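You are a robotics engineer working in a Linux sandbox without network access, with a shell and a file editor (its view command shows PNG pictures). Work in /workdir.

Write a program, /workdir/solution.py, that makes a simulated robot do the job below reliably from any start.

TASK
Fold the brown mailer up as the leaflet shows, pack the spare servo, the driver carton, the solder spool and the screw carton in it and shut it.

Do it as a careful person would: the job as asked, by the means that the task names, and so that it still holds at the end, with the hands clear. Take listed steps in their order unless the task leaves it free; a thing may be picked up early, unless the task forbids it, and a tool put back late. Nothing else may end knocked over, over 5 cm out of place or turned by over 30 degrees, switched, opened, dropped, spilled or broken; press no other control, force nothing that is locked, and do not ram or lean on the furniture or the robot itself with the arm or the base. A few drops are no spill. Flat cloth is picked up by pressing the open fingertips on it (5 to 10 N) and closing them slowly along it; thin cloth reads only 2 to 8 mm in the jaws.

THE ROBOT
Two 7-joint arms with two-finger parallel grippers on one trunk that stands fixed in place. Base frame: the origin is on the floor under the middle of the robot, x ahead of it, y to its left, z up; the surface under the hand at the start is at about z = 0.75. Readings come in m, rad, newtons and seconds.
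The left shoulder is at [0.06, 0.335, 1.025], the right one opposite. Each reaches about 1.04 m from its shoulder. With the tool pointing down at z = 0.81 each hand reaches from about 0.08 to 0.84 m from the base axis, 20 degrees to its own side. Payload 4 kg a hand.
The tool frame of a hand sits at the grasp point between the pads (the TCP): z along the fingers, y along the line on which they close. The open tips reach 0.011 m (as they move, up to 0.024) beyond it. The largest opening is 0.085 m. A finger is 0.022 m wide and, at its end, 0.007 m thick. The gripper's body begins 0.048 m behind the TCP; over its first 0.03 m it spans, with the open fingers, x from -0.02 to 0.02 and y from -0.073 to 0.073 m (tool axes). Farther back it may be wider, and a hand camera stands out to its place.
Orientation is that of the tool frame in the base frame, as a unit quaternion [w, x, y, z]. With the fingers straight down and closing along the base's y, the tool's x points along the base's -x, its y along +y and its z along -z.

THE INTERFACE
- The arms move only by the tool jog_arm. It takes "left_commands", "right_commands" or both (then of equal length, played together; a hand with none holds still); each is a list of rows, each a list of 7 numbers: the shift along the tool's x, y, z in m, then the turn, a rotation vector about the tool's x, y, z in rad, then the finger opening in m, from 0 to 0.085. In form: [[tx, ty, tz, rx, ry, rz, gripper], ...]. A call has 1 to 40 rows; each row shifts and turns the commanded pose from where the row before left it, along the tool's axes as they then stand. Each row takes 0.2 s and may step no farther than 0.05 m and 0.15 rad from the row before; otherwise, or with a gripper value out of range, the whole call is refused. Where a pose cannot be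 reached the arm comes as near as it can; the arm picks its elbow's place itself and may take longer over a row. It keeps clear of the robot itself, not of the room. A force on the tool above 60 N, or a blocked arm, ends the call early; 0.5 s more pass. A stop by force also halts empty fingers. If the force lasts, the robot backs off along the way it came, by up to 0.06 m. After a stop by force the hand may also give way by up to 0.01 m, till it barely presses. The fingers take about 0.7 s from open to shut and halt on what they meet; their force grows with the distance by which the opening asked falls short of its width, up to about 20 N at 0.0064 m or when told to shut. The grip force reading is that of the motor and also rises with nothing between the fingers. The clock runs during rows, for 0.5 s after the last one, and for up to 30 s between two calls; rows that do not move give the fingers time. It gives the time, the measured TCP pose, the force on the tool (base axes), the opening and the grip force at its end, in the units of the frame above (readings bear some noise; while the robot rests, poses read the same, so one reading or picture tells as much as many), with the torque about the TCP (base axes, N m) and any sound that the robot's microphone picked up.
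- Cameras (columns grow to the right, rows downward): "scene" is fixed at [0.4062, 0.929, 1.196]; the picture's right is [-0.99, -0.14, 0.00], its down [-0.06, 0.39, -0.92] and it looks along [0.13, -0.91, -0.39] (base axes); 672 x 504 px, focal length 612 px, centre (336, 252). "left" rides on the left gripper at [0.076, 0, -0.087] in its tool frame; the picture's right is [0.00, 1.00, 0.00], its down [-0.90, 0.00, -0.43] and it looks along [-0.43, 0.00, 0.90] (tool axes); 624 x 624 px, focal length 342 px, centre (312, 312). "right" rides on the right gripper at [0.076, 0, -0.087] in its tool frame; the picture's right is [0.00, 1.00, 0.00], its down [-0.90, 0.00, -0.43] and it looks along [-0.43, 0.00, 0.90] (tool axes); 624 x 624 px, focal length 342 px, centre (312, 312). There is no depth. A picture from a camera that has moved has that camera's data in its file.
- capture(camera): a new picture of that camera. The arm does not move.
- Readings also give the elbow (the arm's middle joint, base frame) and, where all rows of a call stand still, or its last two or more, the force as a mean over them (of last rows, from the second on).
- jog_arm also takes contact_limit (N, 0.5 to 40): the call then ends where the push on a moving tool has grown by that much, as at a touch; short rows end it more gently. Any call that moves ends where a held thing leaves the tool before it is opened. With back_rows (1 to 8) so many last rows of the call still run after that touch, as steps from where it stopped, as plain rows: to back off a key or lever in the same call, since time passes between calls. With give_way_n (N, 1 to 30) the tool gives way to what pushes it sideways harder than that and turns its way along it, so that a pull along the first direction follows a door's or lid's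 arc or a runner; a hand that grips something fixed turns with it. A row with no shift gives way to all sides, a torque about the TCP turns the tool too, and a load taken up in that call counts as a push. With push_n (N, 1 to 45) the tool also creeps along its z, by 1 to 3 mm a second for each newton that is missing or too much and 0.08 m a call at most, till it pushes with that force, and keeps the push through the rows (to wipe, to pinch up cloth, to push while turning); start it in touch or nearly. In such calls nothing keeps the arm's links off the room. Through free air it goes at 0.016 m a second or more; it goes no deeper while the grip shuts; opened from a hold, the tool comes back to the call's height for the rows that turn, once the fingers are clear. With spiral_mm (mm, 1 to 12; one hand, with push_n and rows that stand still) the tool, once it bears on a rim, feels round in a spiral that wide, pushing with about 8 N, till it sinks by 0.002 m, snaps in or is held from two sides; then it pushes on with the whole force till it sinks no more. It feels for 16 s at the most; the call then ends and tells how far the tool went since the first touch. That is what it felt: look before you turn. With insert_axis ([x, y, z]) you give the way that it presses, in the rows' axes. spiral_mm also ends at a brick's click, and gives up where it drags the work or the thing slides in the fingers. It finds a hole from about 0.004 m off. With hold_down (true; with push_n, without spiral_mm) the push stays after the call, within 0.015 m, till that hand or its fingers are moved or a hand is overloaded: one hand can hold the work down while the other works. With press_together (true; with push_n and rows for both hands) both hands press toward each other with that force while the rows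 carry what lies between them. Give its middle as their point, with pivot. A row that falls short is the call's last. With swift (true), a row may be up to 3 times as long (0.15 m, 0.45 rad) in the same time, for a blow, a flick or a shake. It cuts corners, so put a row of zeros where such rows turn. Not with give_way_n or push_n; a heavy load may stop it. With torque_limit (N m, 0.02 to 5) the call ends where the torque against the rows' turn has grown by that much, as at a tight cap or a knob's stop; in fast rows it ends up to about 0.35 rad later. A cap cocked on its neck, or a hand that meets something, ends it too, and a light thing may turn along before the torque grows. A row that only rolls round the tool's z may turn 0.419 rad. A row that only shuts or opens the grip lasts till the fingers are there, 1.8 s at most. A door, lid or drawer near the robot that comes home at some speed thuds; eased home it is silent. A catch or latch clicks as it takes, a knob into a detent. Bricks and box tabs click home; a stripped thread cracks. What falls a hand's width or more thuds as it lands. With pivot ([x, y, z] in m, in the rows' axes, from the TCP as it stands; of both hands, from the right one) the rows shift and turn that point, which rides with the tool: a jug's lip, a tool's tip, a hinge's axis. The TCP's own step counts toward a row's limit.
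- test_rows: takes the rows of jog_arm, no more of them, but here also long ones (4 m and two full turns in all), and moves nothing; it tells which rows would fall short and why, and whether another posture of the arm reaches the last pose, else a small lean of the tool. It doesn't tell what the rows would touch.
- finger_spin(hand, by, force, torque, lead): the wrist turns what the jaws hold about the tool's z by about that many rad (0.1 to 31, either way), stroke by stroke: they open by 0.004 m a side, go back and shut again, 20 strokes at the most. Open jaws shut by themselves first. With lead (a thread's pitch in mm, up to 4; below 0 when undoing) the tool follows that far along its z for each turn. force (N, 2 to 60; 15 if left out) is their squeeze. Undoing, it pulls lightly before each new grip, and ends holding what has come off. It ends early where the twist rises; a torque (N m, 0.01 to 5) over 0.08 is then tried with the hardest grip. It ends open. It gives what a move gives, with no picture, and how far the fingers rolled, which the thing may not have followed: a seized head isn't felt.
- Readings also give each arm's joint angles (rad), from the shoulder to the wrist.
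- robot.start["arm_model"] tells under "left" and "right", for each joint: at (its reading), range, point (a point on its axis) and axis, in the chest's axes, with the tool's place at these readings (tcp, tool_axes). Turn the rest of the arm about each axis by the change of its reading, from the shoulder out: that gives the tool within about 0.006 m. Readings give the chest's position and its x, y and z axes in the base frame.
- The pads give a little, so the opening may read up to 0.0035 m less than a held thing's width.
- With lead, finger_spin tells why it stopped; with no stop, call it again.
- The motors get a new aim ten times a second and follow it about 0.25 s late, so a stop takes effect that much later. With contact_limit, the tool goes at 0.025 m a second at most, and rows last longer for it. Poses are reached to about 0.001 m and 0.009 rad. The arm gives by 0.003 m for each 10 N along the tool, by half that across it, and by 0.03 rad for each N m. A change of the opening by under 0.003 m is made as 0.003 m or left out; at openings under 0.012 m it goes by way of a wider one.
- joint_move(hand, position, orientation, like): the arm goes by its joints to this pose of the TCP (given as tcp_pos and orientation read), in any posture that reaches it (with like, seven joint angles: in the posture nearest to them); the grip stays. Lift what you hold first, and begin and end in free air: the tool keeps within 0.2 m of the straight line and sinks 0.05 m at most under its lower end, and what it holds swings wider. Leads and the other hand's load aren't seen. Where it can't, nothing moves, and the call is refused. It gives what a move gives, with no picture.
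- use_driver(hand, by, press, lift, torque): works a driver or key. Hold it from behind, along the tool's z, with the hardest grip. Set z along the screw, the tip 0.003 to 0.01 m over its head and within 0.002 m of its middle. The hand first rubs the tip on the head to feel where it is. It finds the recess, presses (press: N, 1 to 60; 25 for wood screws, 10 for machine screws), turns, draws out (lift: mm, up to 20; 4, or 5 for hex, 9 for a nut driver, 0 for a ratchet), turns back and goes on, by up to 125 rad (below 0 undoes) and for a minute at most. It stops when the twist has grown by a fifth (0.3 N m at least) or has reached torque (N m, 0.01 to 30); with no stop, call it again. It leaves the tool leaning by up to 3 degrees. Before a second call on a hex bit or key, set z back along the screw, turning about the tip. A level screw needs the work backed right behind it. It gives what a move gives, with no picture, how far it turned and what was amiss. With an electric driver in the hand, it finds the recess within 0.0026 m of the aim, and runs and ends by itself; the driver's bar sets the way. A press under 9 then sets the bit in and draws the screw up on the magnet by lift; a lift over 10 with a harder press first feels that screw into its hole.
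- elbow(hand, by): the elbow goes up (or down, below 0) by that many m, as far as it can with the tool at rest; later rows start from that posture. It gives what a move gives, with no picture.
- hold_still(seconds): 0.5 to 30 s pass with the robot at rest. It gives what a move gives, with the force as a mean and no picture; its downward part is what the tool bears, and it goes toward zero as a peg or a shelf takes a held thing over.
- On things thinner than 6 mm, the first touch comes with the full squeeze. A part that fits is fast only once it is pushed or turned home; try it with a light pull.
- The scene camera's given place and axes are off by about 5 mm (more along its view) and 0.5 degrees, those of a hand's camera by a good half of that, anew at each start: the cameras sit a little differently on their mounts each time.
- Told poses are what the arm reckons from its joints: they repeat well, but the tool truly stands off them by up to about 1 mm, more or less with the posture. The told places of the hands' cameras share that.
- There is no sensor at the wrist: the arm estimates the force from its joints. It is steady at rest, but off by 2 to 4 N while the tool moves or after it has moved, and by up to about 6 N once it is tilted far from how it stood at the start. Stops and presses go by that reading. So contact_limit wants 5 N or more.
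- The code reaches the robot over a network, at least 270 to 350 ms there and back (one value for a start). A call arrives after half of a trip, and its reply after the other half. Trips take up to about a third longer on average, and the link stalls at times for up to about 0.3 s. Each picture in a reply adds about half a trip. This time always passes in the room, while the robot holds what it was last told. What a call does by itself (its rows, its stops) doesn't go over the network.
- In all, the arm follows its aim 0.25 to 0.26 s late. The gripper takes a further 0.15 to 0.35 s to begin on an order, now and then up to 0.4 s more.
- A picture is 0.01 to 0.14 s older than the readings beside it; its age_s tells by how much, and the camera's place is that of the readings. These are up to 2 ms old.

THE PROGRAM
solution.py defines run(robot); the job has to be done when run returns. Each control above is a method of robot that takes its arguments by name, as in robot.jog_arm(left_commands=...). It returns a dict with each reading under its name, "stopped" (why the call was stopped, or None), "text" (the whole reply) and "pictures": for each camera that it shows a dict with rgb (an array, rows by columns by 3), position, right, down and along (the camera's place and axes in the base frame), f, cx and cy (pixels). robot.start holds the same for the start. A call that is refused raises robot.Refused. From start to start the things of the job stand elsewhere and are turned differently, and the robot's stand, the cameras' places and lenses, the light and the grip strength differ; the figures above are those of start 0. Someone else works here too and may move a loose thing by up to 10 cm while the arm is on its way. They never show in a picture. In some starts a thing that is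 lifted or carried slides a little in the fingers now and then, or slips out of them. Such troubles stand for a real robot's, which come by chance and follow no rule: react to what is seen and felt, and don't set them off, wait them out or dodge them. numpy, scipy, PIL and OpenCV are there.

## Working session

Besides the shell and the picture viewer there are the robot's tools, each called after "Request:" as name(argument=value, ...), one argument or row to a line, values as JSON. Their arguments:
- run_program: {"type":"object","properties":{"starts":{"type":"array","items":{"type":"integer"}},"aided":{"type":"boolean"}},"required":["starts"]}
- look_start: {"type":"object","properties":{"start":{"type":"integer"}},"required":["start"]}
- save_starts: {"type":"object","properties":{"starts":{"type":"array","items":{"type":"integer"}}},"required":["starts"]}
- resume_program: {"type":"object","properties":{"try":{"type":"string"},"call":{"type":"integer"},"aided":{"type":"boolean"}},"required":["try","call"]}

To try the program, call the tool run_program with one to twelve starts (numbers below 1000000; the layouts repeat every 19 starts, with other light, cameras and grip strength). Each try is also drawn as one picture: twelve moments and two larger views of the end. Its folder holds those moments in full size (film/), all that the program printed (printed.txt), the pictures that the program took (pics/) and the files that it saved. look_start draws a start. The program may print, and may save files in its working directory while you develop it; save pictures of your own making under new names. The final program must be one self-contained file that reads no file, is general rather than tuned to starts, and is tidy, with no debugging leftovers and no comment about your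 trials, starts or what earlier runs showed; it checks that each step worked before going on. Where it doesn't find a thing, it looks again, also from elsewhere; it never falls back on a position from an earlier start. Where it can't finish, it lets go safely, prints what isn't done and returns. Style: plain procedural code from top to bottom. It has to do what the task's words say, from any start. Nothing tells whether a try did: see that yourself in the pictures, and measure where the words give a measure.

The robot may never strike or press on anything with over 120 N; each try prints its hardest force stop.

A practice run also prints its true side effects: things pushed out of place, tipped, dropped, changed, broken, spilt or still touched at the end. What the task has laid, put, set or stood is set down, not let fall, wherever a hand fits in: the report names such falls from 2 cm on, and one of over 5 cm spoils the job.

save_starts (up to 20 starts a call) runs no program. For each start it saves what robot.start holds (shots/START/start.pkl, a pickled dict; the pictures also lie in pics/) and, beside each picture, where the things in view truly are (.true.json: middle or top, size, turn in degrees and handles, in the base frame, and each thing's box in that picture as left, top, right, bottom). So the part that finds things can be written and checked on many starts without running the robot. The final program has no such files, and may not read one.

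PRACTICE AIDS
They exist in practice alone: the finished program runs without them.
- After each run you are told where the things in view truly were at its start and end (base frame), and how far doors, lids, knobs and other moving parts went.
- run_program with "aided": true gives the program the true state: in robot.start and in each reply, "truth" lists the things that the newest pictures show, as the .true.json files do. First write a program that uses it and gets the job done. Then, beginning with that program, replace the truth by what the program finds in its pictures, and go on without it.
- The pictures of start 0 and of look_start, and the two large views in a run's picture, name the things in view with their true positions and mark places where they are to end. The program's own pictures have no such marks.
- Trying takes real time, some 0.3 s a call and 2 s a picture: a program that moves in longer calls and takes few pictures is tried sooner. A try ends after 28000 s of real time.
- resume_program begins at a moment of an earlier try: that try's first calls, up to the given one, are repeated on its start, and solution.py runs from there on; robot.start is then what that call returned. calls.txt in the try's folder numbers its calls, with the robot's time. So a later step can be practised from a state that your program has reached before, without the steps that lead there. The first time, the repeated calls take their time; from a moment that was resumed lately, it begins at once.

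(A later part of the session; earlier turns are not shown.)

```bash
cd /workdir && cat src/a_head.py src/c_move.py src/x_run.py
```

```text
"""Fold the brown mailer, pack four spares in it and shut it.

Lengths are in mm and angles in degrees. The mailer's own frame has u along its
long side, v toward the lid and z up; it is worked on with the lid away from the robot.
"""
import re

import cv2
import numpy as np
from scipy.optimize import least_squares
from scipy.sparse import csr_matrix
from scipy.sparse.csgraph import dijkstra
from scipy.spatial.transform import Rotation

TABLE = 750.0
UP = np.array([0.0, 0.0, 1.0])
HANDS = ('left', 'right')

S = {}          # robot, newest reply, commanded poses, camera corrections, table map
BOX = {}        # the mailer: x, y, yaw and the angle of each crease
LOOSE = {}      # creases that stand free, each with its least and greatest likely angle


# ---------------------------------------------------------------- geometry

def sincos(deg):
    return np.sin(np.radians(deg)), np.cos(np.radians(deg))


def rot(axis, deg):
    x, y, z = np.asarray(axis, float) / np.linalg.norm(axis)
    k = np.array([[0, -z, y], [z, 0, -x], [-y, x, 0]])
    s, c = sincos(deg)
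    return np.eye(3) + s * k + (1 - c) * k @ k


def frame(z, x):
    z = np.asarray(z, float) / np.linalg.norm(z)
    x = np.asarray(x, float) - z * (z @ x)
    x /= np.linalg.norm(x)
    return np.column_stack([x, np.cross(z, x), z])


def wrap(deg):
    return (deg + 180) % 360 - 180


def box_frame(box=BOX):
    return np.array([box['x'], box['y'], TABLE]), rot(UP, box['yaw'])


# ---------------------------------------------------------------- the blank

def mirrored(points, su, sv=1):
    return np.array(points, float) * (su, sv)


def both_halves(points):
    return np.vstack([mirrored(points, 1), mirrored(points, -1)[::-1]])


def blank_panels():
    """Each panel's parent, a point on its crease, the crease's axis and the flat outline."""
    ear = [(80, 57.5), (126.5, 57.5), (130.3, 60), (130.3, 94.5), (104.5, 108.5), (80, 109.5)]
    wing = [(72, 115), (85, 119), (97, 127), (107, 137), (116, 151), (121, 165.5), (121, 193), (72, 211)]
    inner = [(148, 52), (204.8, 49), (204.8, 37), (208, 37), (208, 20), (204.8, 20)]
    panels = {
        'base': (None, None, None, both_halves([(83, -54), (83, 54)])),
        'front': ('base', (0, -54), (-1, 0),
                  both_halves([(4, -102), (10, -107), (11, -112), (81.5, -112), (81.5, -54)])),
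        'back': ('base', (0, 54), (1, 0), both_halves([(81.5, 54), (81.5, 112)])),
        'lid': ('back', (0, 112), (1, 0), both_halves([(73.5, 112), (73.5, 216.5)])),
        'flap': ('lid', (0, 216.5), (1, 0),
                 both_halves([(68, 216.5), (68, 248), (65.3, 258), (58, 265.3), (48, 268.2)])),
    }
    for side in (-1, 1):
        axis = (0, -side)
        panels['front ear', side] = ('front', (side * 80, 0), axis, mirrored(ear, side, -1))
        panels['back ear', side] = ('back', (side * 80, 0), axis, mirrored(ear, side))
        panels['outer', side] = ('base', (side * 83, 0), axis,
                                 mirrored([(83, -55.5), (141, -55.5), (141, 55.5), (83, 55.5)], side))
        panels['top', side] = (('outer', side), (side * 141, 0), axis,
                               mirrored([(141, -53), (148, -53), (148, 53), (141, 53)], side))
        panels['inner', side] = (('top', side), (side * 148, 0), axis,
                                 np.vstack([mirrored(inner, side), mirrored(inner, side, -1)[::-1]]))
        panels['wing', side] = ('lid', (side * 72, 0), axis, mirrored(wing, side))
    return panels


def along_outline(outline, pitch):
    """Points along a closed outline, and the outline's direction at each."""
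    points, ways = [], []
    for a, b in zip(outline, np.roll(outline, -1, 0)):
        length = np.linalg.norm(b - a)
        n = int(round(length / pitch))
        points += [a + (b - a) * (k + 0.5) / n for k in range(n)]
        ways += [(b - a) / length] * n
    return np.array(points), np.array(ways)


def slab(outline, z0, z1):
    """Corners, rim points and points a little farther along the rim of an upright prism."""
    points, ways = along_outline(outline, 6)
    return [np.vstack([np.c_[p, np.full(len(p), z)] for z in (z0, z1)])
            for p in (np.asarray(outline, float), points, points + ways)]


PANELS = blank_panels()
SLABS = {name: slab(panel[3], 0, 3) for name, panel in PANELS.items()}


def mailer_shape(box):
    """The slabs of all panels in the base frame."""
    origin, axes = box_frame(box)
    placed = {'base': (axes, origin)}
    for name, (parent, point, axis, _) in list(PANELS.items())[1:]:
        R, t = placed[parent]
        p, turn = np.array([*point, 1.5]), rot((*axis, 0), box[name])
        placed[name] = (R @ turn, t + R @ (p - turn @ p))
    return [[part @ R.T + t for part in SLABS[name]] for name, (R, t) in placed.items()]


# ---------------------------------------------------------------- moving
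# A pose is (TCP position, tool axes, finger opening) in the base frame.

DOWN = frame((0, 0, -1), (-1, 0, 0))
FIRST_AZIMUTH = {'left': 150, 'right': -140}    # each wrist turns its camera one full turn on from here
SHOULDERS = {'left': np.array([60, 335]), 'right': np.array([60, -335])}
TO_FRONT, TO_BACK = (0, -1, 0), (0, 1, 0)


class Trouble(Exception):
    """Something that keeps the job from going on."""


def tip_reach(opening):
    return np.sqrt(57.5 ** 2 - (opening / 2 - 5.5) ** 2) - 33.4


def table_pose(x, y, height, opening=0, azimuth=180):
    """Fingers straight down, their tips at a height over the table."""
    return np.array([x, y, TABLE + height + tip_reach(opening)]), rot(UP, azimuth - 180) @ DOWN, opening


def pose(tip, camera, fingers=(0, 0, -1), opening=0):
    """From the point between the fingertips, the camera's side and the fingers' way, in the mailer's frame."""
    origin, axes = box_frame()
    tool = axes @ frame(fingers, camera)
    return origin + axes @ tip - tool[:, 2] * tip_reach(opening), tool, opening


def leaning(du, dv, deg):
    """The fingers' way when the hand leans toward (du, dv)."""
    s, c = sincos(deg)
    return -du * s, -dv * s, -c


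def shifted(start, by=(0, 0, 0), opening=None):
    return start[0] + box_frame()[1] @ by, start[1], start[2] if opening is None else opening


def grip_width(hand):
    return 1000 * S['reply'][hand + '_grip_width']


def measured(hand):
    w, x, y, z = S['reply'][hand + '_orientation']
    return 1000 * np.array(S['reply'][hand + '_tcp_pos']), Rotation.from_quat([x, y, z, w]).as_matrix()


def fingertips(hand):
    """Where the point between the fingertips truly is, in the mailer's frame."""
    origin, axes = box_frame()
    place, tool = measured(hand)
    return (place + tool[:, 2] * tip_reach(grip_width(hand)) - origin) @ axes


def lean_and_azimuth(hand, tool):
    axis = np.cross(-UP, tool[:, 2])
    lean = axis / max(np.linalg.norm(axis), 1e-12) * np.arctan2(np.linalg.norm(axis), -tool[2, 2])
    x, y, _ = Rotation.from_rotvec(-lean).apply(tool[:, 0])
    return lean, (np.degrees(np.arctan2(y, x)) - FIRST_AZIMUTH[hand]) % 360 + FIRST_AZIMUTH[hand]


def rows_needed(hand, a, b, step, turn):
    (lean_a, azimuth_a), (lean_b, azimuth_b) = (lean_and_azimuth(hand, p[1]) for p in (a, b))
    if abs(azimuth_b - azimuth_a) < 30:
        angle = 1.05 * np.degrees(Rotation.from_matrix(a[1].T @ b[1]).magnitude())
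    else:
        angle = np.degrees(np.linalg.norm(lean_b - lean_a)) + abs(azimuth_b - azimuth_a)
    return int(np.ceil(max(1, np.linalg.norm(b[0] - a[0]) / step, angle / turn) - 1e-6))


def between(hand, a, b, t):
    (lean_a, azimuth_a), (lean_b, azimuth_b) = (lean_and_azimuth(hand, p[1]) for p in (a, b))
    tool = (Rotation.from_rotvec(lean_a + (lean_b - lean_a) * t).as_matrix()
            @ rot(UP, azimuth_a + (azimuth_b - azimuth_a) * t - 180) @ DOWN)
    return a[0] + (b[0] - a[0]) * t, tool, a[2] + (b[2] - a[2]) * t


def row_between(a, b):
    return [*map(float, (b[0] - a[0]) @ a[1] / 1000), *map(float, Rotation.from_matrix(a[1].T @ b[1]).as_rotvec()),
            float(np.clip(b[2] / 1000, 0, 0.085))]


def take_reply(reply):
    S['reply'] = reply


def keep_elbow_in():
    """A wall stands close on the right, so the right elbow is lifted back where it has swung outward."""
    place, tool = measured('right')
    wrist = (place - 334 * tool[:, 2])[:2] - SHOULDERS['right']
    elbow = 1000 * np.array(S['reply']['right_elbow'][:2]) - SHOULDERS['right']
    swung = np.linalg.det([elbow, wrist]) / np.linalg.norm(wrist)
    if swung > 25 and elbow[1] < 65 and np.linalg.norm(S['reply']['right_ft_force']) < 7:
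        take_reply(S['robot'].elbow(hand='right', by=0.2))


def rows_per_call(right_track):
    """So few that the right elbow cannot swing past its shoulder unnoticed."""
    track = [S['aim']['right']] + right_track
    swing = np.cumsum([rows_needed('right', a, b, 5, 1) for a, b in zip(track, track[1:])])
    return min([40, *np.flatnonzero(swing > max(25, (1000 * S['reply']['right_elbow'][1] + 350) / 3))])


def move(paths, step=35, turn=7.4, settle=0, patience=8):
    """Takes each hand through its list of poses, the hands keeping time with each other."""
    tracks = {hand: [S['aim'][hand]] for hand in paths}
    for k in range(max(map(len, paths.values()))):
        legs = {hand: (tracks[hand][-1], path[min(k, len(path) - 1)]) for hand, path in paths.items()}
        n = max(rows_needed(hand, *leg, step, turn) for hand, leg in legs.items())
        for hand, leg in legs.items():
            tracks[hand] += [between(hand, *leg, (i + 1) / n) for i in range(n)]
    tracks = {hand: track[1:] + track[-1:] * settle for hand, track in tracks.items()}
    while any(tracks.values()):
        count = rows_per_call(tracks.get('right', []))
        batch = {hand: [S['aim'][hand]] + track[:count] for hand, track in tracks.items()}
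        take_reply(S['robot'].jog_arm(**{hand + '_commands': list(map(row_between, part, part[1:]))
                                         for hand, part in batch.items()}))
        text, stopped = S['reply']['text'], S['reply']['stopped']
        short = re.findall(r'(left|right) hand out of reach.*?short by ([\d.]+) m', text)
        row = re.search(r'row (\d+)', text) if stopped or short else None
        done = min(int(row.group(1)) if row else count, max(map(len, tracks.values())))
        S['aim'].update({hand: track[done - 1] for hand, track in tracks.items()})
        rest = {hand: [S['aim'][hand]] + tracks.get(hand, [])[done:] for hand in HANDS}
        for hand in HANDS if stopped else dict(short):
            S['aim'][hand] = (*measured(hand), S['aim'][hand][2])
        if stopped and 'left the tool' not in stopped:
            raise Trouble('a move was stopped: ' + stopped)
        if any(float(metres) > 0.02 or patience == 0 for _, metres in short):
            raise Trouble('a pose is out of reach')
        keep_elbow_in()
        if short and not stopped:
            rest = {hand: path[1:] for hand, path in rest.items() if path[1:]}
        if (stopped or short) and rest:
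            return move(rest, step, min(1.1 * turn, 8.4), patience=patience - 1)
        tracks = {hand: track[done:] for hand, track in tracks.items()}


def wait(seconds):
    take_reply(S['robot'].hold_still(seconds=seconds))


def raised(hand, height, opening=None):
    """The hand's aim, lifted straight up till the fingertips are at least that high over the table."""
    place, tool, width = S['aim'][hand]
    return shifted(S['aim'][hand], UP * max(0, TABLE + height - place[2] - tool[2, 2] * tip_reach(width)), opening)



# ---------------------------------------------------------------- the job

def back_off():
    """Sets down what is carried, frees both hands, the upper one first, and takes them up over the mailer."""
    S['aim'] = {hand: (*measured(hand), aim[2]) for hand, aim in S['aim'].items()}
    if S.pop('carrying', False) and grip_width('right') > 12:
        lower('right', shifted(S['aim']['right'], UP * -fingertips('right')[2]))
    for hand in sorted(HANDS, key=lambda hand: -fingertips(hand)[2]):
        place, tool, opening = S['aim'][hand]
        if grip_width(hand) > opening + 1:
            opening = min(85, grip_width(hand) + 14)
            move({hand: [(place, tool, opening)]}, settle=4)
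        if fingertips(hand)[2] < 220:
            move({hand: [(place - 60 * tool[:, 2], tool, opening)]}, step=15)
    move({hand: [raised(hand, 240)] for hand in HANDS})
    move({hand: [table_pose(*path[0][0][:2], 240, 85, lean_and_azimuth(hand, S['aim'][hand][1])[1])] + path
          for hand, path in overhead().items()}, settle=1)


def recover(creases):
    """Clears the hands after a trouble and sees how the mailer stands now."""
    for _ in range(3):
        try:
            if 'room' in S:
                back_off()
                look(creases)
            return
        except (Trouble, S['robot'].Refused):
            continue


def list_steps():
    """Each step in words, the creases that it may leave half done, and the call that does it."""
    steps = [('find the flat mailer', {}, survey),
             ('slide it to where there is room', {}, place_blank),
             ('fold up the front wall', {'front': (0, 110)}, fold_front_wall),
             ('fold up the back wall', {'back': (0, 110), 'lid': (-20, 60), 'flap': (0, 90)}, fold_back_wall)]
    for side, hand in zip((-1, 1), HANDS):
        ears = {(ear, side): (-28, 92) for ear in ('front ear', 'back ear')}
        steps.append((f'fold in the {hand} ears', ears, while_held, side, fold_ears))
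    return steps + [
        ('lock the left side wall', {('outer', -1): (0, 90)}, while_held, -1, roll_side),
        ('lock the right side wall and fold the right wing', {('outer', 1): (0, 90), ('wing', 1): (0, 95)},
         while_held, 1, roll_side, fold_wing),
        ('fold the left wing and the tuck flap', {('wing', -1): (0, 95), 'lid': (-60, 10), 'flap': (0, 75)},
         while_held, -1, fold_wing, lean_lid_back),
        *[(f'pack the {name}', {}, pack, name) for name in SPARES],
        ('shut the lid', {}, shut_lid)]


def work_through(steps):
    """Does the steps in order, trying again after a trouble. Returns those that are left."""
    troubles = 0
    for _ in range(40):
        if not steps or troubles == 4:
            break
        words, creases, step, *details = steps[0]
        try:
            step(*details)
            steps, troubles = steps[1:], 0
        except (Trouble, S['robot'].Refused) as trouble:
            print(f'While trying to {words}: {trouble}')
            troubles += 1
            recover(creases)
            if troubles == 2 and step is pack and steps[1][2] is pack:
                steps[:2] = steps[1::-1]
        for side in filter(has_sprung, (-1, 1)):
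            del LOOSE['outer', side]
            steps.insert(0, ('lock a side wall again', {('outer', side): (0, 90)}, while_held, side, roll_side))
    return steps


def run(robot):
    for table in (S, BOX, LOOSE):
        table.clear()
    S.update(robot=robot, reply=robot.start)
    BOX.update(dict.fromkeys(PANELS, 0))
    left_over = work_through(list_steps())
    print('Not done: ' + '; '.join(step[0] for step in left_over) if left_over else 'The mailer is folded, packed and shut.')
```

Request:
run_program(
  starts=[22,28,19,5,11,20,24,26],
  aided=true,
)

```text
start 22: the program ran to its end; ended at 877 s after 394 calls; force stops 0; side effects: none; picture: runs/069_start22/film.png
truly, at the start (base frame, m): brown mailer middle [0.432, 0.143, 0.751], turned -132.0 degrees; spare servo middle [0.328, -0.287, 0.766], turned 86.0 degrees; brown mailer inside top [0.435, 0.14, 0.753], turned -132.0 degrees; driver carton middle [0.334, -0.204, 0.764], turned 86.0 degrees; solder spool middle [0.418, -0.293, 0.765], turned 86.0 degrees; screw carton middle [0.423, -0.21, 0.764], turned 86.0 degrees; picking board middle [0.376, -0.249, 0.753], turned 86.0 degrees; brown mailer back wall middle [0.495, 0.087, 0.751], turned to -0.0 degrees (shut 90.0, open 0.0); brown mailer right back ear middle [0.425, 0.011, 0.751], turned to 0.0 degrees (shut 90.0, open 0.0); brown mailer right outer wall middle [0.358, 0.059, 0.751], turned to -0.0 degrees (shut 90.0, open 0.0); brown mailer lid middle [0.555, 0.033, 0.751], turned to -0.0 degrees (shut 90.0, open 0.0); brown mailer right lid wing middle [0.494, -0.037, 0.751], turned to 0.0 degrees (shut 90.0, open 0.0); brown mailer right wall top middle [0.336, 0.034, 0.751], turned to 0.0 degrees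 (shut 90.0, open 0.0); brown mailer left back ear middle [0.562, 0.166, 0.751], turned to 0.0 degrees (shut 90.0, open 0.0); brown mailer front wall middle [0.371, 0.198, 0.751], turned to 0.0 degrees (shut 90.0, open 0.0); brown mailer right inner wall middle [0.315, 0.011, 0.751], turned to 0.0 degrees (shut 90.0, open 0.0)
truly, at the end (base frame, m): brown mailer middle [0.376, 0.173, 0.751], turned -89.0 degrees; brown mailer right wall top middle [0.378, 0.093, 0.81], turned to 80.9 degrees (shut 90.0, open 0.0); brown mailer left wall top middle [0.374, 0.253, 0.81], turned to 80.8 degrees (shut 90.0, open 0.0); brown mailer right outer wall middle [0.378, 0.09, 0.781], turned to 89.6 degrees (shut 90.0, open 0.0); brown mailer left front ear middle [0.343, 0.252, 0.779], turned to 89.5 degrees (shut 90.0, open 0.0); brown mailer left outer wall middle [0.374, 0.257, 0.781], turned to 89.6 degrees (shut 90.0, open 0.0); brown mailer right inner wall middle [0.378, 0.097, 0.782], turned to 98.3 degrees (shut 90.0, open 0.0); brown mailer right lid wing middle [0.378, 0.104, 0.786], turned to 98.4 degrees (shut 90.0, open 0.0); brown mailer left inner wall middle [0.374, 0.25, 0.782], turned to 98.4 degrees (shut 90.0, open 0.0); brown mailer left lid wing middle [0.375, 0.242, 0.786], turned to 98.2 degrees (shut 90.0, open 0.0); brown mailer lid middle [0.376, 0.173, 0.807], turned to 91.4 degrees (shut 90.0, open 0.0); brown mailer front wall middle [0.321, 0.172, 0.78], turned to 89.3 degrees (shut 90.0, open 0.0); brown mailer tuck flap middle [0.324, 0.172, 0.779], turned to 88.2 degrees (shut 90.0, open 0.0); brown mailer back wall middle [0.429, 0.175, 0.781], turned to 91.1 degrees (shut 90.0, open 0.0); picking board middle [0.376, -0.249, 0.753], turned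 86.0 degrees
truly, parts that move: brown mailer back wall turns from 90 (shut) to 0 (open) degrees: -0 at the start, -0 to 153.9 on the way, 91.1 at the end; brown mailer right back ear turns from 90 (shut) to 0 (open) degrees: 0 at the start, -50.6 to 147.6 on the way, 89.5 at the end; brown mailer right outer wall turns from 90 (shut) to 0 (open) degrees: -0 at the start, -0 to 90.4 on the way, 89.6 at the end; brown mailer lid turns from 90 (shut) to 0 (open) degrees: -0 at the start, -69.3 to 91.4 on the way, 91.4 at the end; brown mailer right lid wing turns from 90 (shut) to 0 (open) degrees: 0 at the start, 0 to 172 on the way, 98.4 at the end; brown mailer right wall top turns from 90 (shut) to 0 (open) degrees: 0 at the start, -0.5 to 99.1 on the way, 80.9 at the end; brown mailer left back ear turns from 90 (shut) to 0 (open) degrees: 0 at the start, -50.6 to 147.1 on the way, 89.5 at the end; brown mailer front wall turns from 90 (shut) to 0 (open) degrees: 0 at the start, 0 to 144.7 on the way, 89.3 at the end
While trying to shut the lid: the lid is not shut with its flap inside

start 28: the program ran to its end; ended at 925 s after 397 calls; force stops 0; side effects: none; picture: runs/069_start28/film.png
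truly, at the start (base frame, m): brown mailer middle [0.455, 0.071, 0.751], turned 4.0 degrees; spare servo middle [0.541, -0.204, 0.766], turned -136.0 degrees; brown mailer inside top [0.455, 0.075, 0.753], turned 4.0 degrees; driver carton middle [0.48, -0.262, 0.764], turned -136.0 degrees; solder spool middle [0.478, -0.139, 0.765], turned -136.0 degrees; screw carton middle [0.418, -0.198, 0.764], turned -136.0 degrees; brown mailer back wall middle [0.449, 0.154, 0.751], turned to -0.0 degrees (shut 90.0, open 0.0); brown mailer front wall middle [0.461, -0.011, 0.751], turned to 0.0 degrees (shut 90.0, open 0.0); picking board middle [0.479, -0.201, 0.753], turned -136.0 degrees; brown mailer left outer wall middle [0.343, 0.063, 0.751], turned to -0.0 degrees (shut 90.0, open 0.0); brown mailer right outer wall middle [0.567, 0.08, 0.751], turned to -0.0 degrees (shut 90.0, open 0.0); brown mailer left back ear middle [0.345, 0.145, 0.751], turned to 0.0 degrees (shut 90.0, open 0.0); brown mailer right back ear middle [0.552, 0.161, 0.751], turned to 0.0 degrees (shut 90.0, open 0.0); brown mailer left front ear middle [0.358, -0.018, 0.751], turned to -0.0 degrees (shut 90.0, open 0.0); brown mailer left wall top middle [0.311, 0.06, 0.751], turned to 0.0 degrees (shut 90.0, open 0.0); brown mailer right front ear middle [0.565, -0.002, 0.751], turned to -0.0 degrees (shut 90.0, open 0.0)
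truly, at the end (base frame, m): brown mailer right wall top middle [0.37, 0.087, 0.81], turned to 81.2 degrees (shut 90.0, open 0.0); brown mailer left wall top middle [0.362, 0.247, 0.81], turned to 80.7 degrees (shut 90.0, open 0.0); brown mailer right outer wall middle [0.37, 0.084, 0.781], turned to 89.6 degrees (shut 90.0, open 0.0); brown mailer left front ear middle [0.331, 0.245, 0.779], turned to 89.5 degrees (shut 90.0, open 0.0); brown mailer left outer wall middle [0.362, 0.25, 0.781], turned to 89.6 degrees (shut 90.0, open 0.0); brown mailer right inner wall middle [0.37, 0.091, 0.782], turned to 98.0 degrees (shut 90.0, open 0.0); brown mailer right lid wing middle [0.37, 0.098, 0.786], turned to 98.3 degrees (shut 90.0, open 0.0); brown mailer left inner wall middle [0.362, 0.243, 0.782], turned to 98.5 degrees (shut 90.0, open 0.0); brown mailer left lid wing middle [0.363, 0.236, 0.786], turned to 98.0 degrees (shut 90.0, open 0.0); brown mailer lid middle [0.366, 0.167, 0.807], turned to 91.4 degrees (shut 90.0, open 0.0); brown mailer front wall middle [0.311, 0.164, 0.78], turned to 89.2 degrees (shut 90.0, open 0.0); brown mailer tuck flap middle [0.314, 0.164, 0.779], turned to 88.2 degrees (shut 90.0, open 0.0); brown mailer back wall middle [0.419, 0.17, 0.781], turned to 91.2 degrees (shut 90.0, open 0.0); picking board middle [0.479, -0.201, 0.753], turned -136.0 degrees
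truly, parts that move: brown mailer back wall turns from 90 (shut) to 0 (open) degrees: -0 at the start, -0 to 155.7 on the way, 91.2 at the end; brown mailer front wall turns from 90 (shut) to 0 (open) degrees: 0 at the start, 0 to 144.6 on the way, 89.2 at the end; brown mailer left outer wall turns from 90 (shut) to 0 (open) degrees: -0 at the start, -0 to 90.5 on the way, 89.6 at the end; brown mailer right outer wall turns from 90 (shut) to 0 (open) degrees: -0 at the start, -0 to 90.5 on the way, 89.6 at the end; brown mailer left back ear turns from 90 (shut) to 0 (open) degrees: 0 at the start, -56.8 to 141.1 on the way, 89.5 at the end; brown mailer right back ear turns from 90 (shut) to 0 (open) degrees: 0 at the start, -56.8 to 142.5 on the way, 89.5 at the end; brown mailer left front ear turns from 90 (shut) to 0 (open) degrees: -0 at the start, -23 to 159.1 on the way, 89.5 at the end; brown mailer left wall top turns from 90 (shut) to 0 (open) degrees: 0 at the start, 0 to 99 on the way, 80.7 at the end
While trying to shut the lid: the lid is not shut with its flap inside

start 19: the program ran to its end; ended at 926 s after 406 calls; force stops 0; side effects: none; picture: runs/069_start19/film.png
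truly, at the start (base frame, m): brown mailer middle [0.459, 0.173, 0.751], turned 61.0 degrees; spare servo middle [0.61, -0.079, 0.766], turned -132.0 degrees; brown mailer inside top [0.456, 0.175, 0.753], turned 61.0 degrees; driver carton middle [0.554, -0.142, 0.764], turned -132.0 degrees; solder spool middle [0.542, -0.019, 0.765], turned -132.0 degrees; screw carton middle [0.486, -0.082, 0.764], turned -132.0 degrees; picking board middle [0.548, -0.081, 0.753], turned -132.0 degrees; brown mailer left front ear middle [0.481, 0.043, 0.751], turned to -0.0 degrees (shut 90.0, open 0.0); brown mailer right outer wall middle [0.513, 0.272, 0.751], turned to -0.0 degrees (shut 90.0, open 0.0); brown mailer right wall top middle [0.529, 0.3, 0.751], turned to 0.0 degrees (shut 90.0, open 0.0); brown mailer right back ear middle [0.438, 0.303, 0.751], turned to 0.0 degrees (shut 90.0, open 0.0); brown mailer left inner wall middle [0.374, 0.018, 0.751], turned to 0.0 degrees (shut 90.0, open 0.0); brown mailer right front ear middle [0.581, 0.224, 0.751], turned to -0.0 degrees (shut 90.0, open 0.0); brown mailer right inner wall middle [0.544, 0.328, 0.751], turned to 0.0 degrees (shut 90.0, open 0.0); brown mailer back wall middle [0.386, 0.213, 0.751], turned to -0.0 degrees (shut 90.0, open 0.0); brown mailer left wall top middle [0.389, 0.046, 0.751], turned to 0.0 degrees (shut 90.0, open 0.0)
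truly, at the end (base frame, m): brown mailer right wall top middle [0.38, 0.091, 0.81], turned to 80.5 degrees (shut 90.0, open 0.0); brown mailer left wall top middle [0.377, 0.252, 0.81], turned to 80.6 degrees (shut 90.0, open 0.0); brown mailer right outer wall middle [0.38, 0.088, 0.781], turned to 89.6 degrees (shut 90.0, open 0.0); brown mailer right inner wall middle [0.38, 0.095, 0.782], turned to 98.7 degrees (shut 90.0, open 0.0); brown mailer left front ear middle [0.347, 0.251, 0.779], turned to 89.5 degrees (shut 90.0, open 0.0); brown mailer right lid wing middle [0.381, 0.103, 0.786], turned to 98.2 degrees (shut 90.0, open 0.0); brown mailer left outer wall middle [0.377, 0.255, 0.781], turned to 89.6 degrees (shut 90.0, open 0.0); brown mailer left inner wall middle [0.378, 0.248, 0.782], turned to 98.6 degrees (shut 90.0, open 0.0); brown mailer left lid wing middle [0.378, 0.241, 0.786], turned to 98.1 degrees (shut 90.0, open 0.0); brown mailer lid middle [0.379, 0.172, 0.807], turned to 91.3 degrees (shut 90.0, open 0.0); brown mailer front wall middle [0.324, 0.171, 0.78], turned to 89.2 degrees (shut 90.0, open 0.0); brown mailer tuck flap middle [0.327, 0.171, 0.779], turned to 88.2 degrees (shut 90.0, open 0.0); brown mailer back wall middle [0.432, 0.172, 0.781], turned to 91.2 degrees (shut 90.0, open 0.0); picking board middle [0.548, -0.081, 0.753], turned -132.0 degrees
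truly, parts that move: brown mailer left front ear turns from 90 (shut) to 0 (open) degrees: -0 at the start, -26.4 to 154.4 on the way, 89.5 at the end; brown mailer right outer wall turns from 90 (shut) to 0 (open) degrees: -0 at the start, -0 to 90.4 on the way, 89.6 at the end; brown mailer right wall top turns from 90 (shut) to 0 (open) degrees: 0 at the start, -0.6 to 99.4 on the way, 80.5 at the end; brown mailer right back ear turns from 90 (shut) to 0 (open) degrees: 0 at the start, -46.6 to 147.9 on the way, 90 at the end; brown mailer left inner wall turns from 90 (shut) to 0 (open) degrees: 0 at the start, 0 to 109.5 on the way, 98.6 at the end; brown mailer right front ear turns from 90 (shut) to 0 (open) degrees: -0 at the start, -26.4 to 150.2 on the way, 89.5 at the end; brown mailer right inner wall turns from 90 (shut) to 0 (open) degrees: 0 at the start, 0 to 108.7 on the way, 98.7 at the end; brown mailer back wall turns from 90 (shut) to 0 (open) degrees: -0 at the start, -0 to 152.7 on the way, 91.2 at the end

start 5: the program ran to its end; ended at 1193 s after 404 calls; force stops 0; side effects: none; picture: runs/069_start5/film.png
truly, at the start (base frame, m): brown mailer middle [0.39, 0.251, 0.751], turned -92.0 degrees; spare servo middle [0.503, -0.059, 0.766], turned -87.0 degrees; brown mailer inside top [0.394, 0.251, 0.753], turned -92.0 degrees; driver carton middle [0.507, -0.143, 0.764], turned -87.0 degrees; solder spool middle [0.413, -0.064, 0.765], turned -87.0 degrees; screw carton middle [0.417, -0.148, 0.764], turned -87.0 degrees; brown mailer left lid wing middle [0.558, 0.339, 0.751], turned to 0.0 degrees (shut 90.0, open 0.0); brown mailer left back ear middle [0.475, 0.352, 0.751], turned to 0.0 degrees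 (shut 90.0, open 0.0); brown mailer lid middle [0.554, 0.246, 0.751], turned to -0.0 degrees (shut 90.0, open 0.0); brown mailer back wall middle [0.473, 0.248, 0.751], turned to -0.0 degrees (shut 90.0, open 0.0); brown mailer tuck flap middle [0.632, 0.244, 0.751], turned to -0.0 degrees (shut 90.0, open 0.0); brown mailer left outer wall middle [0.393, 0.363, 0.751], turned to -0.0 degrees (shut 90.0, open 0.0); brown mailer left wall top middle [0.394, 0.396, 0.751], turned to 0.0 degrees (shut 90.0, open 0.0); picking board middle [0.46, -0.103, 0.753], turned -87.0 degrees; brown mailer left inner wall middle [0.395, 0.427, 0.751], turned to 0.0 degrees (shut 90.0, open 0.0); brown mailer right lid wing middle [0.553, 0.153, 0.751], turned to 0.0 degrees (shut 90.0, open 0.0)
truly, at the end (base frame, m): brown mailer middle [0.382, 0.231, 0.751], turned -91.0 degrees; spare servo middle [0.503, -0.059, 0.766], turned -87.0 degrees; brown mailer inside top [0.386, 0.231, 0.753], turned -91.0 degrees; driver carton middle [0.507, -0.143, 0.764], turned -87.0 degrees; solder spool middle [0.413, -0.064, 0.765], turned -87.0 degrees; screw carton middle [0.417, -0.148, 0.764], turned -87.0 degrees; brown mailer right lid wing middle [0.435, 0.136, 0.863], turned to 0.0 degrees (shut 90.0, open 0.0); brown mailer left lid wing middle [0.438, 0.323, 0.863], turned to 1.3 degrees (shut 90.0, open 0.0); brown mailer tuck flap middle [0.435, 0.23, 0.939], turned to 4.9 degrees (shut 90.0, open 0.0); brown mailer lid middle [0.437, 0.23, 0.862], turned to 0.9 degrees (shut 90.0, open 0.0); brown mailer left inner wall middle [0.384, 0.323, 0.812], turned to 75.6 degrees (shut 90.0, open 0.0); brown mailer left wall top middle [0.384, 0.35, 0.801], turned to 36.0 degrees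 (shut 90.0, open 0.0); brown mailer right back ear middle [0.411, 0.148, 0.78], turned to 83.8 degrees (shut 90.0, open 0.0); brown mailer left back ear middle [0.414, 0.312, 0.78], turned to 85.8 degrees (shut 90.0, open 0.0); brown mailer left outer wall middle [0.384, 0.332, 0.774], turned to 51.9 degrees (shut 90.0, open 0.0); brown mailer right front ear middle [0.348, 0.15, 0.781], turned to 87.0 degrees (shut 90.0, open 0.0)
truly, parts that move: brown mailer left lid wing turns from 90 (shut) to 0 (open) degrees: 0 at the start, -0.8 to 9 on the way, 1.3 at the end; brown mailer left back ear turns from 90 (shut) to 0 (open) degrees: 0 at the start, -54.5 to 148.7 on the way, 85.8 at the end; brown mailer lid turns from 90 (shut) to 0 (open) degrees: -0 at the start, -2.8 to 7.4 on the way, 0.9 at the end; brown mailer back wall turns from 90 (shut) to 0 (open) degrees: -0 at the start, -0.1 to 155 on the way, 89.1 at the end; brown mailer tuck flap turns from 90 (shut) to 0 (open) degrees: -0 at the start, -32.7 to 103.6 on the way, 4.9 at the end; brown mailer left outer wall turns from 90 (shut) to 0 (open) degrees: -0 at the start, -1.2 to 90.5 on the way, 51.9 at the end; brown mailer left wall top turns from 90 (shut) to 0 (open) degrees: 0 at the start, 0 to 64.1 on the way, 36 at the end; brown mailer left inner wall turns from 90 (shut) to 0 (open) degrees: 0 at the start, 0 to 127.1 on the way, 75.6 at the end
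While trying to lock the left side wall: a side wall does not lock in its slots
While trying to lock the left side wall: a side wall does not lock in its slots
While trying to lock the left side wall: a side wall does not lock in its slots
While trying to lock the left side wall: a side wall does not lock in its slots
FAIL enough

start 11: the program ran to its end; ended at 830 s after 355 calls; force stops 0; side effects: none; picture: runs/069_start11/film.png
truly, at the start (base frame, m): brown mailer middle [0.367, 0.148, 0.751], turned -123.0 degrees; spare servo middle [0.514, -0.151, 0.766], turned -90.0 degrees; brown mailer inside top [0.37, 0.145, 0.753], turned -123.0 degrees; driver carton middle [0.514, -0.235, 0.764], turned -90.0 degrees; solder spool middle [0.424, -0.151, 0.765], turned -90.0 degrees; screw carton middle [0.424, -0.235, 0.764], turned -90.0 degrees; picking board middle [0.469, -0.193, 0.753], turned -90.0 degrees; brown mailer back wall middle [0.437, 0.102, 0.751], turned to -0.0 degrees (shut 90.0, open 0.0); brown mailer left back ear middle [0.492, 0.19, 0.751], turned to 0.0 degrees (shut 90.0, open 0.0); brown mailer lid middle [0.505, 0.057, 0.751], turned to -0.0 degrees (shut 90.0, open 0.0); brown mailer left lid wing middle [0.556, 0.135, 0.751], turned to 0.0 degrees (shut 90.0, open 0.0); brown mailer left outer wall middle [0.429, 0.242, 0.751], turned to -0.0 degrees (shut 90.0, open 0.0); brown mailer right back ear middle [0.379, 0.016, 0.751], turned to 0.0 degrees (shut 90.0, open 0.0); brown mailer right lid wing middle [0.454, -0.021, 0.751], turned to 0.0 degrees (shut 90.0, open 0.0); brown mailer left wall top middle [0.446, 0.269, 0.751], turned to 0.0 degrees (shut 90.0, open 0.0); orange t-shirt middle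 [0.665, -0.464, 0.789], its own corners (two of the hem, then the upper outer ends) [[0.67, -0.383, 0.756], [0.688, -0.459, 0.755], [0.567, -0.48, 0.755], [0.738, -0.403, 0.757]], the middle of its top edge [0.613, -0.556, 0.756], 17% lying open
truly, at the end (base frame, m): brown mailer right wall top middle [0.378, 0.091, 0.81], turned to 80.2 degrees (shut 90.0, open 0.0); brown mailer left wall top middle [0.376, 0.251, 0.81], turned to 79.7 degrees (shut 90.0, open 0.0); brown mailer right front ear middle [0.347, 0.09, 0.78], turned to 89.5 degrees (shut 90.0, open 0.0); brown mailer right outer wall middle [0.378, 0.087, 0.781], turned to 89.6 degrees (shut 90.0, open 0.0); brown mailer left front ear middle [0.345, 0.251, 0.78], turned to 89.5 degrees (shut 90.0, open 0.0); brown mailer right inner wall middle [0.378, 0.094, 0.782], turned to 99.0 degrees (shut 90.0, open 0.0); brown mailer left outer wall middle [0.376, 0.254, 0.781], turned to 89.6 degrees (shut 90.0, open 0.0); brown mailer right lid wing middle [0.378, 0.102, 0.786], turned to 98.5 degrees (shut 90.0, open 0.0); brown mailer left inner wall middle [0.376, 0.247, 0.782], turned to 99.5 degrees (shut 90.0, open 0.0); brown mailer left lid wing middle [0.377, 0.24, 0.786], turned to 98.4 degrees (shut 90.0, open 0.0); brown mailer lid middle [0.377, 0.171, 0.807], turned to 91.2 degrees (shut 90.0, open 0.0); brown mailer front wall middle [0.323, 0.17, 0.78], turned to 89.1 degrees (shut 90.0, open 0.0); brown mailer tuck flap middle [0.326, 0.17, 0.779], turned to 88.3 degrees (shut 90.0, open 0.0); brown mailer back wall middle [0.43, 0.171, 0.781], turned to 91.3 degrees (shut 90.0, open 0.0); picking board middle [0.469, -0.193, 0.753], turned -90.0 degrees
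truly, parts that move: brown mailer back wall turns from 90 (shut) to 0 (open) degrees: -0 at the start, -0 to 153.3 on the way, 91.3 at the end; brown mailer left back ear turns from 90 (shut) to 0 (open) degrees: 0 at the start, -48.7 to 147 on the way, 89.5 at the end; brown mailer lid turns from 90 (shut) to 0 (open) degrees: -0 at the start, -39.6 to 91.2 on the way, 91.2 at the end; brown mailer left lid wing turns from 90 (shut) to 0 (open) degrees: 0 at the start, 0 to 172 on the way, 98.4 at the end; brown mailer left outer wall turns from 90 (shut) to 0 (open) degrees: -0 at the start, -0 to 90.5 on the way, 89.6 at the end; brown mailer right back ear turns from 90 (shut) to 0 (open) degrees: 0 at the start, -48.7 to 149.8 on the way, 89.5 at the end; brown mailer right lid wing turns from 90 (shut) to 0 (open) degrees: 0 at the start, 0 to 172 on the way, 98.5 at the end; brown mailer left wall top turns from 90 (shut) to 0 (open) degrees: 0 at the start, 0 to 98.8 on the way, 79.7 at the end

start 20: the program ran to its end; ended at 622 s after 304 calls; force stops 0; side effects: none; picture: runs/069_start20/film.png
truly, at the start (base frame, m): brown mailer middle [0.367, 0.246, 0.751], turned -114.0 degrees; spare servo middle [0.368, -0.221, 0.766], turned 168.0 degrees; brown mailer inside top [0.371, 0.245, 0.753], turned -114.0 degrees; driver carton middle [0.286, -0.205, 0.764], turned 168.0 degrees; solder spool middle [0.386, -0.133, 0.765], turned 168.0 degrees; screw carton middle [0.304, -0.116, 0.764], turned 168.0 degrees; brown mailer left back ear middle [0.484, 0.307, 0.751], turned to 0.0 degrees (shut 90.0, open 0.0); brown mailer back wall middle [0.443, 0.212, 0.751], turned to -0.0 degrees (shut 90.0, open 0.0); brown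 mailer left lid wing middle [0.556, 0.263, 0.751], turned to 0.0 degrees (shut 90.0, open 0.0); brown mailer left outer wall middle [0.413, 0.349, 0.751], turned to -0.0 degrees (shut 90.0, open 0.0); brown mailer lid middle [0.517, 0.178, 0.751], turned to -0.0 degrees (shut 90.0, open 0.0); brown mailer left wall top middle [0.427, 0.378, 0.751], turned to 0.0 degrees (shut 90.0, open 0.0); brown mailer left inner wall middle [0.44, 0.407, 0.751], turned to 0.0 degrees (shut 90.0, open 0.0); brown mailer right back ear middle [0.399, 0.118, 0.751], turned to 0.0 degrees (shut 90.0, open 0.0); brown mailer tuck flap middle [0.588, 0.146, 0.751], turned to -0.0 degrees (shut 90.0, open 0.0); brown mailer left front ear middle [0.335, 0.374, 0.751], turned to -0.0 degrees (shut 90.0, open 0.0)
truly, at the end (base frame, m): brown mailer middle [0.367, 0.246, 0.751], turned -114.0 degrees; spare servo middle [0.368, -0.221, 0.766], turned 168.0 degrees; brown mailer inside top [0.371, 0.245, 0.753], turned -114.0 degrees; driver carton middle [0.286, -0.205, 0.764], turned 168.0 degrees; solder spool middle [0.386, -0.133, 0.765], turned 168.0 degrees; screw carton middle [0.304, -0.116, 0.764], turned 168.0 degrees; picking board middle [0.336, -0.169, 0.753], turned 168.0 degrees; brown mailer left inner wall middle [0.44, 0.407, 0.751], turned to 0.0 degrees (shut 90.0, open 0.0); brown mailer left wall top middle [0.427, 0.378, 0.751], turned to 0.0 degrees (shut 90.0, open 0.0); brown mailer left front ear middle [0.335, 0.374, 0.751], turned to -0.0 degrees (shut 90.0, open 0.0); brown mailer left outer wall middle [0.413, 0.349, 0.751], turned to -0.0 degrees (shut 90.0, open 0.0); brown mailer left back ear middle [0.484, 0.307, 0.751], turned to 0.0 degrees (shut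 90.0, open 0.0); brown mailer front wall middle [0.292, 0.28, 0.751], turned to 0.0 degrees (shut 90.0, open 0.0)
truly, parts that move: brown mailer left back ear turns from 90 (shut) to 0 (open) degrees: 0 at the start, 0 to 0 on the way, 0 at the end; brown mailer back wall turns from 90 (shut) to 0 (open) degrees: -0 at the start, -0 to -0 on the way, -0 at the end; brown mailer left lid wing turns from 90 (shut) to 0 (open) degrees: 0 at the start, 0 to 0 on the way, 0 at the end; brown mailer left outer wall turns from 90 (shut) to 0 (open) degrees: -0 at the start, -0 to -0 on the way, -0 at the end; brown mailer lid turns from 90 (shut) to 0 (open) degrees: -0 at the start, -0 to -0 on the way, -0 at the end; brown mailer left wall top turns from 90 (shut) to 0 (open) degrees: 0 at the start, 0 to 0 on the way, 0 at the end; brown mailer left inner wall turns from 90 (shut) to 0 (open) degrees: 0 at the start, 0 to 0 on the way, 0 at the end; brown mailer right back ear turns from 90 (shut) to 0 (open) degrees: 0 at the start, 0 to 0 on the way, 0 at the end
While trying to find the flat mailer: the flat mailer was not found
While trying to find the flat mailer: the flat mailer was not found
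While trying to find the flat mailer: the flat mailer was not found
While trying to find the flat mailer: the flat mailer was not found
FAIL enough

start 24: the program ran to its end; ended at 817 s after 371 calls; force stops 1, the hardest at 60 N; side effects: none; picture: runs/069_start24/film.png
truly, at the start (base frame, m): brown mailer middle [0.39, 0.251, 0.751], turned -92.0 degrees; spare servo middle [0.503, -0.059, 0.766], turned -87.0 degrees; brown mailer inside top [0.394, 0.251, 0.753], turned -92.0 degrees; driver carton middle [0.507, -0.143, 0.764], turned -87.0 degrees; solder spool middle [0.413, -0.064, 0.765], turned -87.0 degrees; screw carton middle [0.417, -0.148, 0.764], turned -87.0 degrees; picking board middle [0.46, -0.103, 0.753], turned -87.0 degrees; brown mailer back wall middle [0.473, 0.248, 0.751], turned to -0.0 degrees (shut 90.0, open 0.0); brown mailer left back ear middle [0.475, 0.352, 0.751], turned to 0.0 degrees (shut 90.0, open 0.0); brown mailer lid middle [0.554, 0.246, 0.751], turned to -0.0 degrees (shut 90.0, open 0.0); brown mailer left lid wing middle [0.558, 0.339, 0.751], turned to 0.0 degrees (shut 90.0, open 0.0); brown mailer left outer wall middle [0.393, 0.363, 0.751], turned to -0.0 degrees (shut 90.0, open 0.0); brown mailer right back ear middle [0.469, 0.145, 0.751], turned to 0.0 degrees (shut 90.0, open 0.0); brown mailer left wall top middle [0.394, 0.396, 0.751], turned to 0.0 degrees (shut 90.0, open 0.0); brown mailer right lid wing middle [0.553, 0.153, 0.751], turned to 0.0 degrees (shut 90.0, open 0.0); brown mailer right inner wall middle [0.385, 0.074, 0.751], turned to 0.0 degrees (shut 90.0, open 0.0)
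truly, at the end (base frame, m): brown mailer right wall top middle [0.381, 0.09, 0.81], turned to 80.8 degrees (shut 90.0, open 0.0); brown mailer left wall top middle [0.378, 0.25, 0.81], turned to 80.6 degrees (shut 90.0, open 0.0); brown mailer right outer wall middle [0.381, 0.086, 0.781], turned to 89.6 degrees (shut 90.0, open 0.0); brown mailer left front ear middle [0.348, 0.249, 0.779], turned to 89.5 degrees (shut 90.0, open 0.0); brown mailer right inner wall middle [0.381, 0.093, 0.782], turned to 98.4 degrees (shut 90.0, open 0.0); brown mailer left outer wall middle [0.378, 0.253, 0.781], turned to 89.6 degrees (shut 90.0, open 0.0); brown mailer right lid wing middle [0.382, 0.101, 0.786], turned to 97.5 degrees (shut 90.0, open 0.0); brown mailer left inner wall middle [0.378, 0.246, 0.782], turned to 98.6 degrees (shut 90.0, open 0.0); brown mailer left lid wing middle [0.379, 0.239, 0.786], turned to 97.5 degrees (shut 90.0, open 0.0); brown mailer lid middle [0.38, 0.17, 0.807], turned to 91.4 degrees (shut 90.0, open 0.0); picking board middle [0.46, -0.103, 0.753], turned -87.0 degrees; brown mailer front wall middle [0.325, 0.169, 0.78], turned to 89.3 degrees (shut 90.0, open 0.0); brown mailer tuck flap middle [0.328, 0.169, 0.779], turned to 88.2 degrees (shut 90.0, open 0.0); brown mailer back wall middle [0.433, 0.171, 0.781], turned to 91.2 degrees (shut 90.0, open 0.0)
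truly, parts that move: brown mailer back wall turns from 90 (shut) to 0 (open) degrees: -0 at the start, -0 to 154.3 on the way, 91.2 at the end; brown mailer left back ear turns from 90 (shut) to 0 (open) degrees: 0 at the start, -52.3 to 147.5 on the way, 89.5 at the end; brown mailer lid turns from 90 (shut) to 0 (open) degrees: -0 at the start, -39.9 to 91.4 on the way, 91.4 at the end; brown mailer left lid wing turns from 90 (shut) to 0 (open) degrees: 0 at the start, 0 to 172 on the way, 97.5 at the end; brown mailer left outer wall turns from 90 (shut) to 0 (open) degrees: -0 at the start, -0 to 90.5 on the way, 89.6 at the end; brown mailer right back ear turns from 90 (shut) to 0 (open) degrees: 0 at the start, -52.3 to 149.6 on the way, 89.5 at the end; brown mailer left wall top turns from 90 (shut) to 0 (open) degrees: 0 at the start, 0 to 99.2 on the way, 80.6 at the end; brown mailer right lid wing turns from 90 (shut) to 0 (open) degrees: 0 at the start, 0 to 172 on the way, 97.5 at the end
While trying to fold up the front wall: a move was stopped: stopped in row 4 (left hand): the force on the tool passed its limit at 60 N (the readings are from after the stop); the commanded pose is now the measured one

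start 26: the program ran to its end; ended at 787 s after 355 calls; force stops 0; side effects: none; picture: runs/069_start26/film.png
truly, at the start (base frame, m): brown mailer middle [0.322, 0.162, 0.751], turned -108.0 degrees; spare servo middle [0.457, -0.166, 0.766], turned 160.0 degrees; brown mailer inside top [0.325, 0.161, 0.753], turned -108.0 degrees; driver carton middle [0.378, -0.136, 0.764], turned 160.0 degrees; solder spool middle [0.488, -0.081, 0.765], turned 160.0 degrees; screw carton middle [0.409, -0.052, 0.764], turned 160.0 degrees; brown mailer left back ear middle [0.432, 0.235, 0.751], turned to 0.0 degrees (shut 90.0, open 0.0); brown mailer left lid wing middle [0.508, 0.199, 0.751], turned to 0.0 degrees (shut 90.0, open 0.0); orange t-shirt middle [0.615, -0.364, 0.789], its own corners (two of the hem, then the upper outer ends) [[0.62, -0.283, 0.756], [0.638, -0.359, 0.755], [0.517, -0.38, 0.755], [0.688, -0.303, 0.757]], the middle of its top edge [0.563, -0.456, 0.756], 17% lying open; picking board middle [0.433, -0.109, 0.753], turned 160.0 degrees; shirt tub middle [0.605, -0.355, 0.79], turned -180.0 degrees; brown mailer left wall top middle [0.368, 0.3, 0.751], turned to 0.0 degrees (shut 90.0, open 0.0); brown mailer left outer wall middle [0.357, 0.269, 0.751], turned to -0.0 degrees (shut 90.0, open 0.0); brown mailer left inner wall middle [0.378, 0.33, 0.751], turned to 0.0 degrees (shut 90.0, open 0.0); brown mailer lid middle [0.478, 0.11, 0.751], turned to -0.0 degrees (shut 90.0, open 0.0); brown mailer back wall middle [0.401, 0.136, 0.751], turned to -0.0 degrees (shut 90.0, open 0.0)
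truly, at the end (base frame, m): brown mailer right wall top middle [0.377, 0.089, 0.81], turned to 81.0 degrees (shut 90.0, open 0.0); brown mailer left wall top middle [0.375, 0.249, 0.81], turned to 80.5 degrees (shut 90.0, open 0.0); brown mailer right outer wall middle [0.377, 0.085, 0.781], turned to 89.6 degrees (shut 90.0, open 0.0); brown mailer left front ear middle [0.344, 0.249, 0.779], turned to 89.5 degrees (shut 90.0, open 0.0); brown mailer right inner wall middle [0.376, 0.093, 0.782], turned to 98.2 degrees (shut 90.0, open 0.0); brown mailer left outer wall middle [0.374, 0.252, 0.781], turned to 89.6 degrees (shut 90.0, open 0.0); brown mailer right lid wing middle [0.377, 0.1, 0.786], turned to 97.5 degrees (shut 90.0, open 0.0); brown mailer left inner wall middle [0.375, 0.245, 0.782], turned to 98.7 degrees (shut 90.0, open 0.0); brown mailer left lid wing middle [0.375, 0.238, 0.786], turned to 98.2 degrees (shut 90.0, open 0.0); brown mailer lid middle [0.376, 0.169, 0.807], turned to 91.3 degrees (shut 90.0, open 0.0); picking board middle [0.45, -0.11, 0.753], turned 153.0 degrees; brown mailer front wall middle [0.321, 0.168, 0.78], turned to 89.2 degrees (shut 90.0, open 0.0); brown mailer tuck flap middle [0.324, 0.168, 0.779], turned to 88.2 degrees (shut 90.0, open 0.0); brown mailer back wall middle [0.429, 0.17, 0.781], turned to 91.2 degrees (shut 90.0, open 0.0); mailer leaflet middle [0.75, 0.238, 0.883], turned -90.0 degrees
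truly, parts that move: brown mailer left back ear turns from 90 (shut) to 0 (open) degrees: 0 at the start, -55.7 to 147.9 on the way, 89.5 at the end; brown mailer left lid wing turns from 90 (shut) to 0 (open) degrees: 0 at the start, 0 to 172 on the way, 98.2 at the end; brown mailer left wall top turns from 90 (shut) to 0 (open) degrees: 0 at the start, 0 to 99.1 on the way, 80.5 at the end; brown mailer left outer wall turns from 90 (shut) to 0 (open) degrees: -0 at the start, -0 to 90.5 on the way, 89.6 at the end; brown mailer left inner wall turns from 90 (shut) to 0 (open) degrees: 0 at the start, 0 to 108.9 on the way, 98.7 at the end; brown mailer lid turns from 90 (shut) to 0 (open) degrees: -0 at the start, -40.6 to 91.3 on the way, 91.3 at the end; brown mailer back wall turns from 90 (shut) to 0 (open) degrees: -0 at the start, -0 to 155.3 on the way, 91.2 at the end; brown mailer right lid wing turns from 90 (shut) to 0 (open) degrees: 0 at the start, 0 to 172 on the way, 97.5 at the end
```

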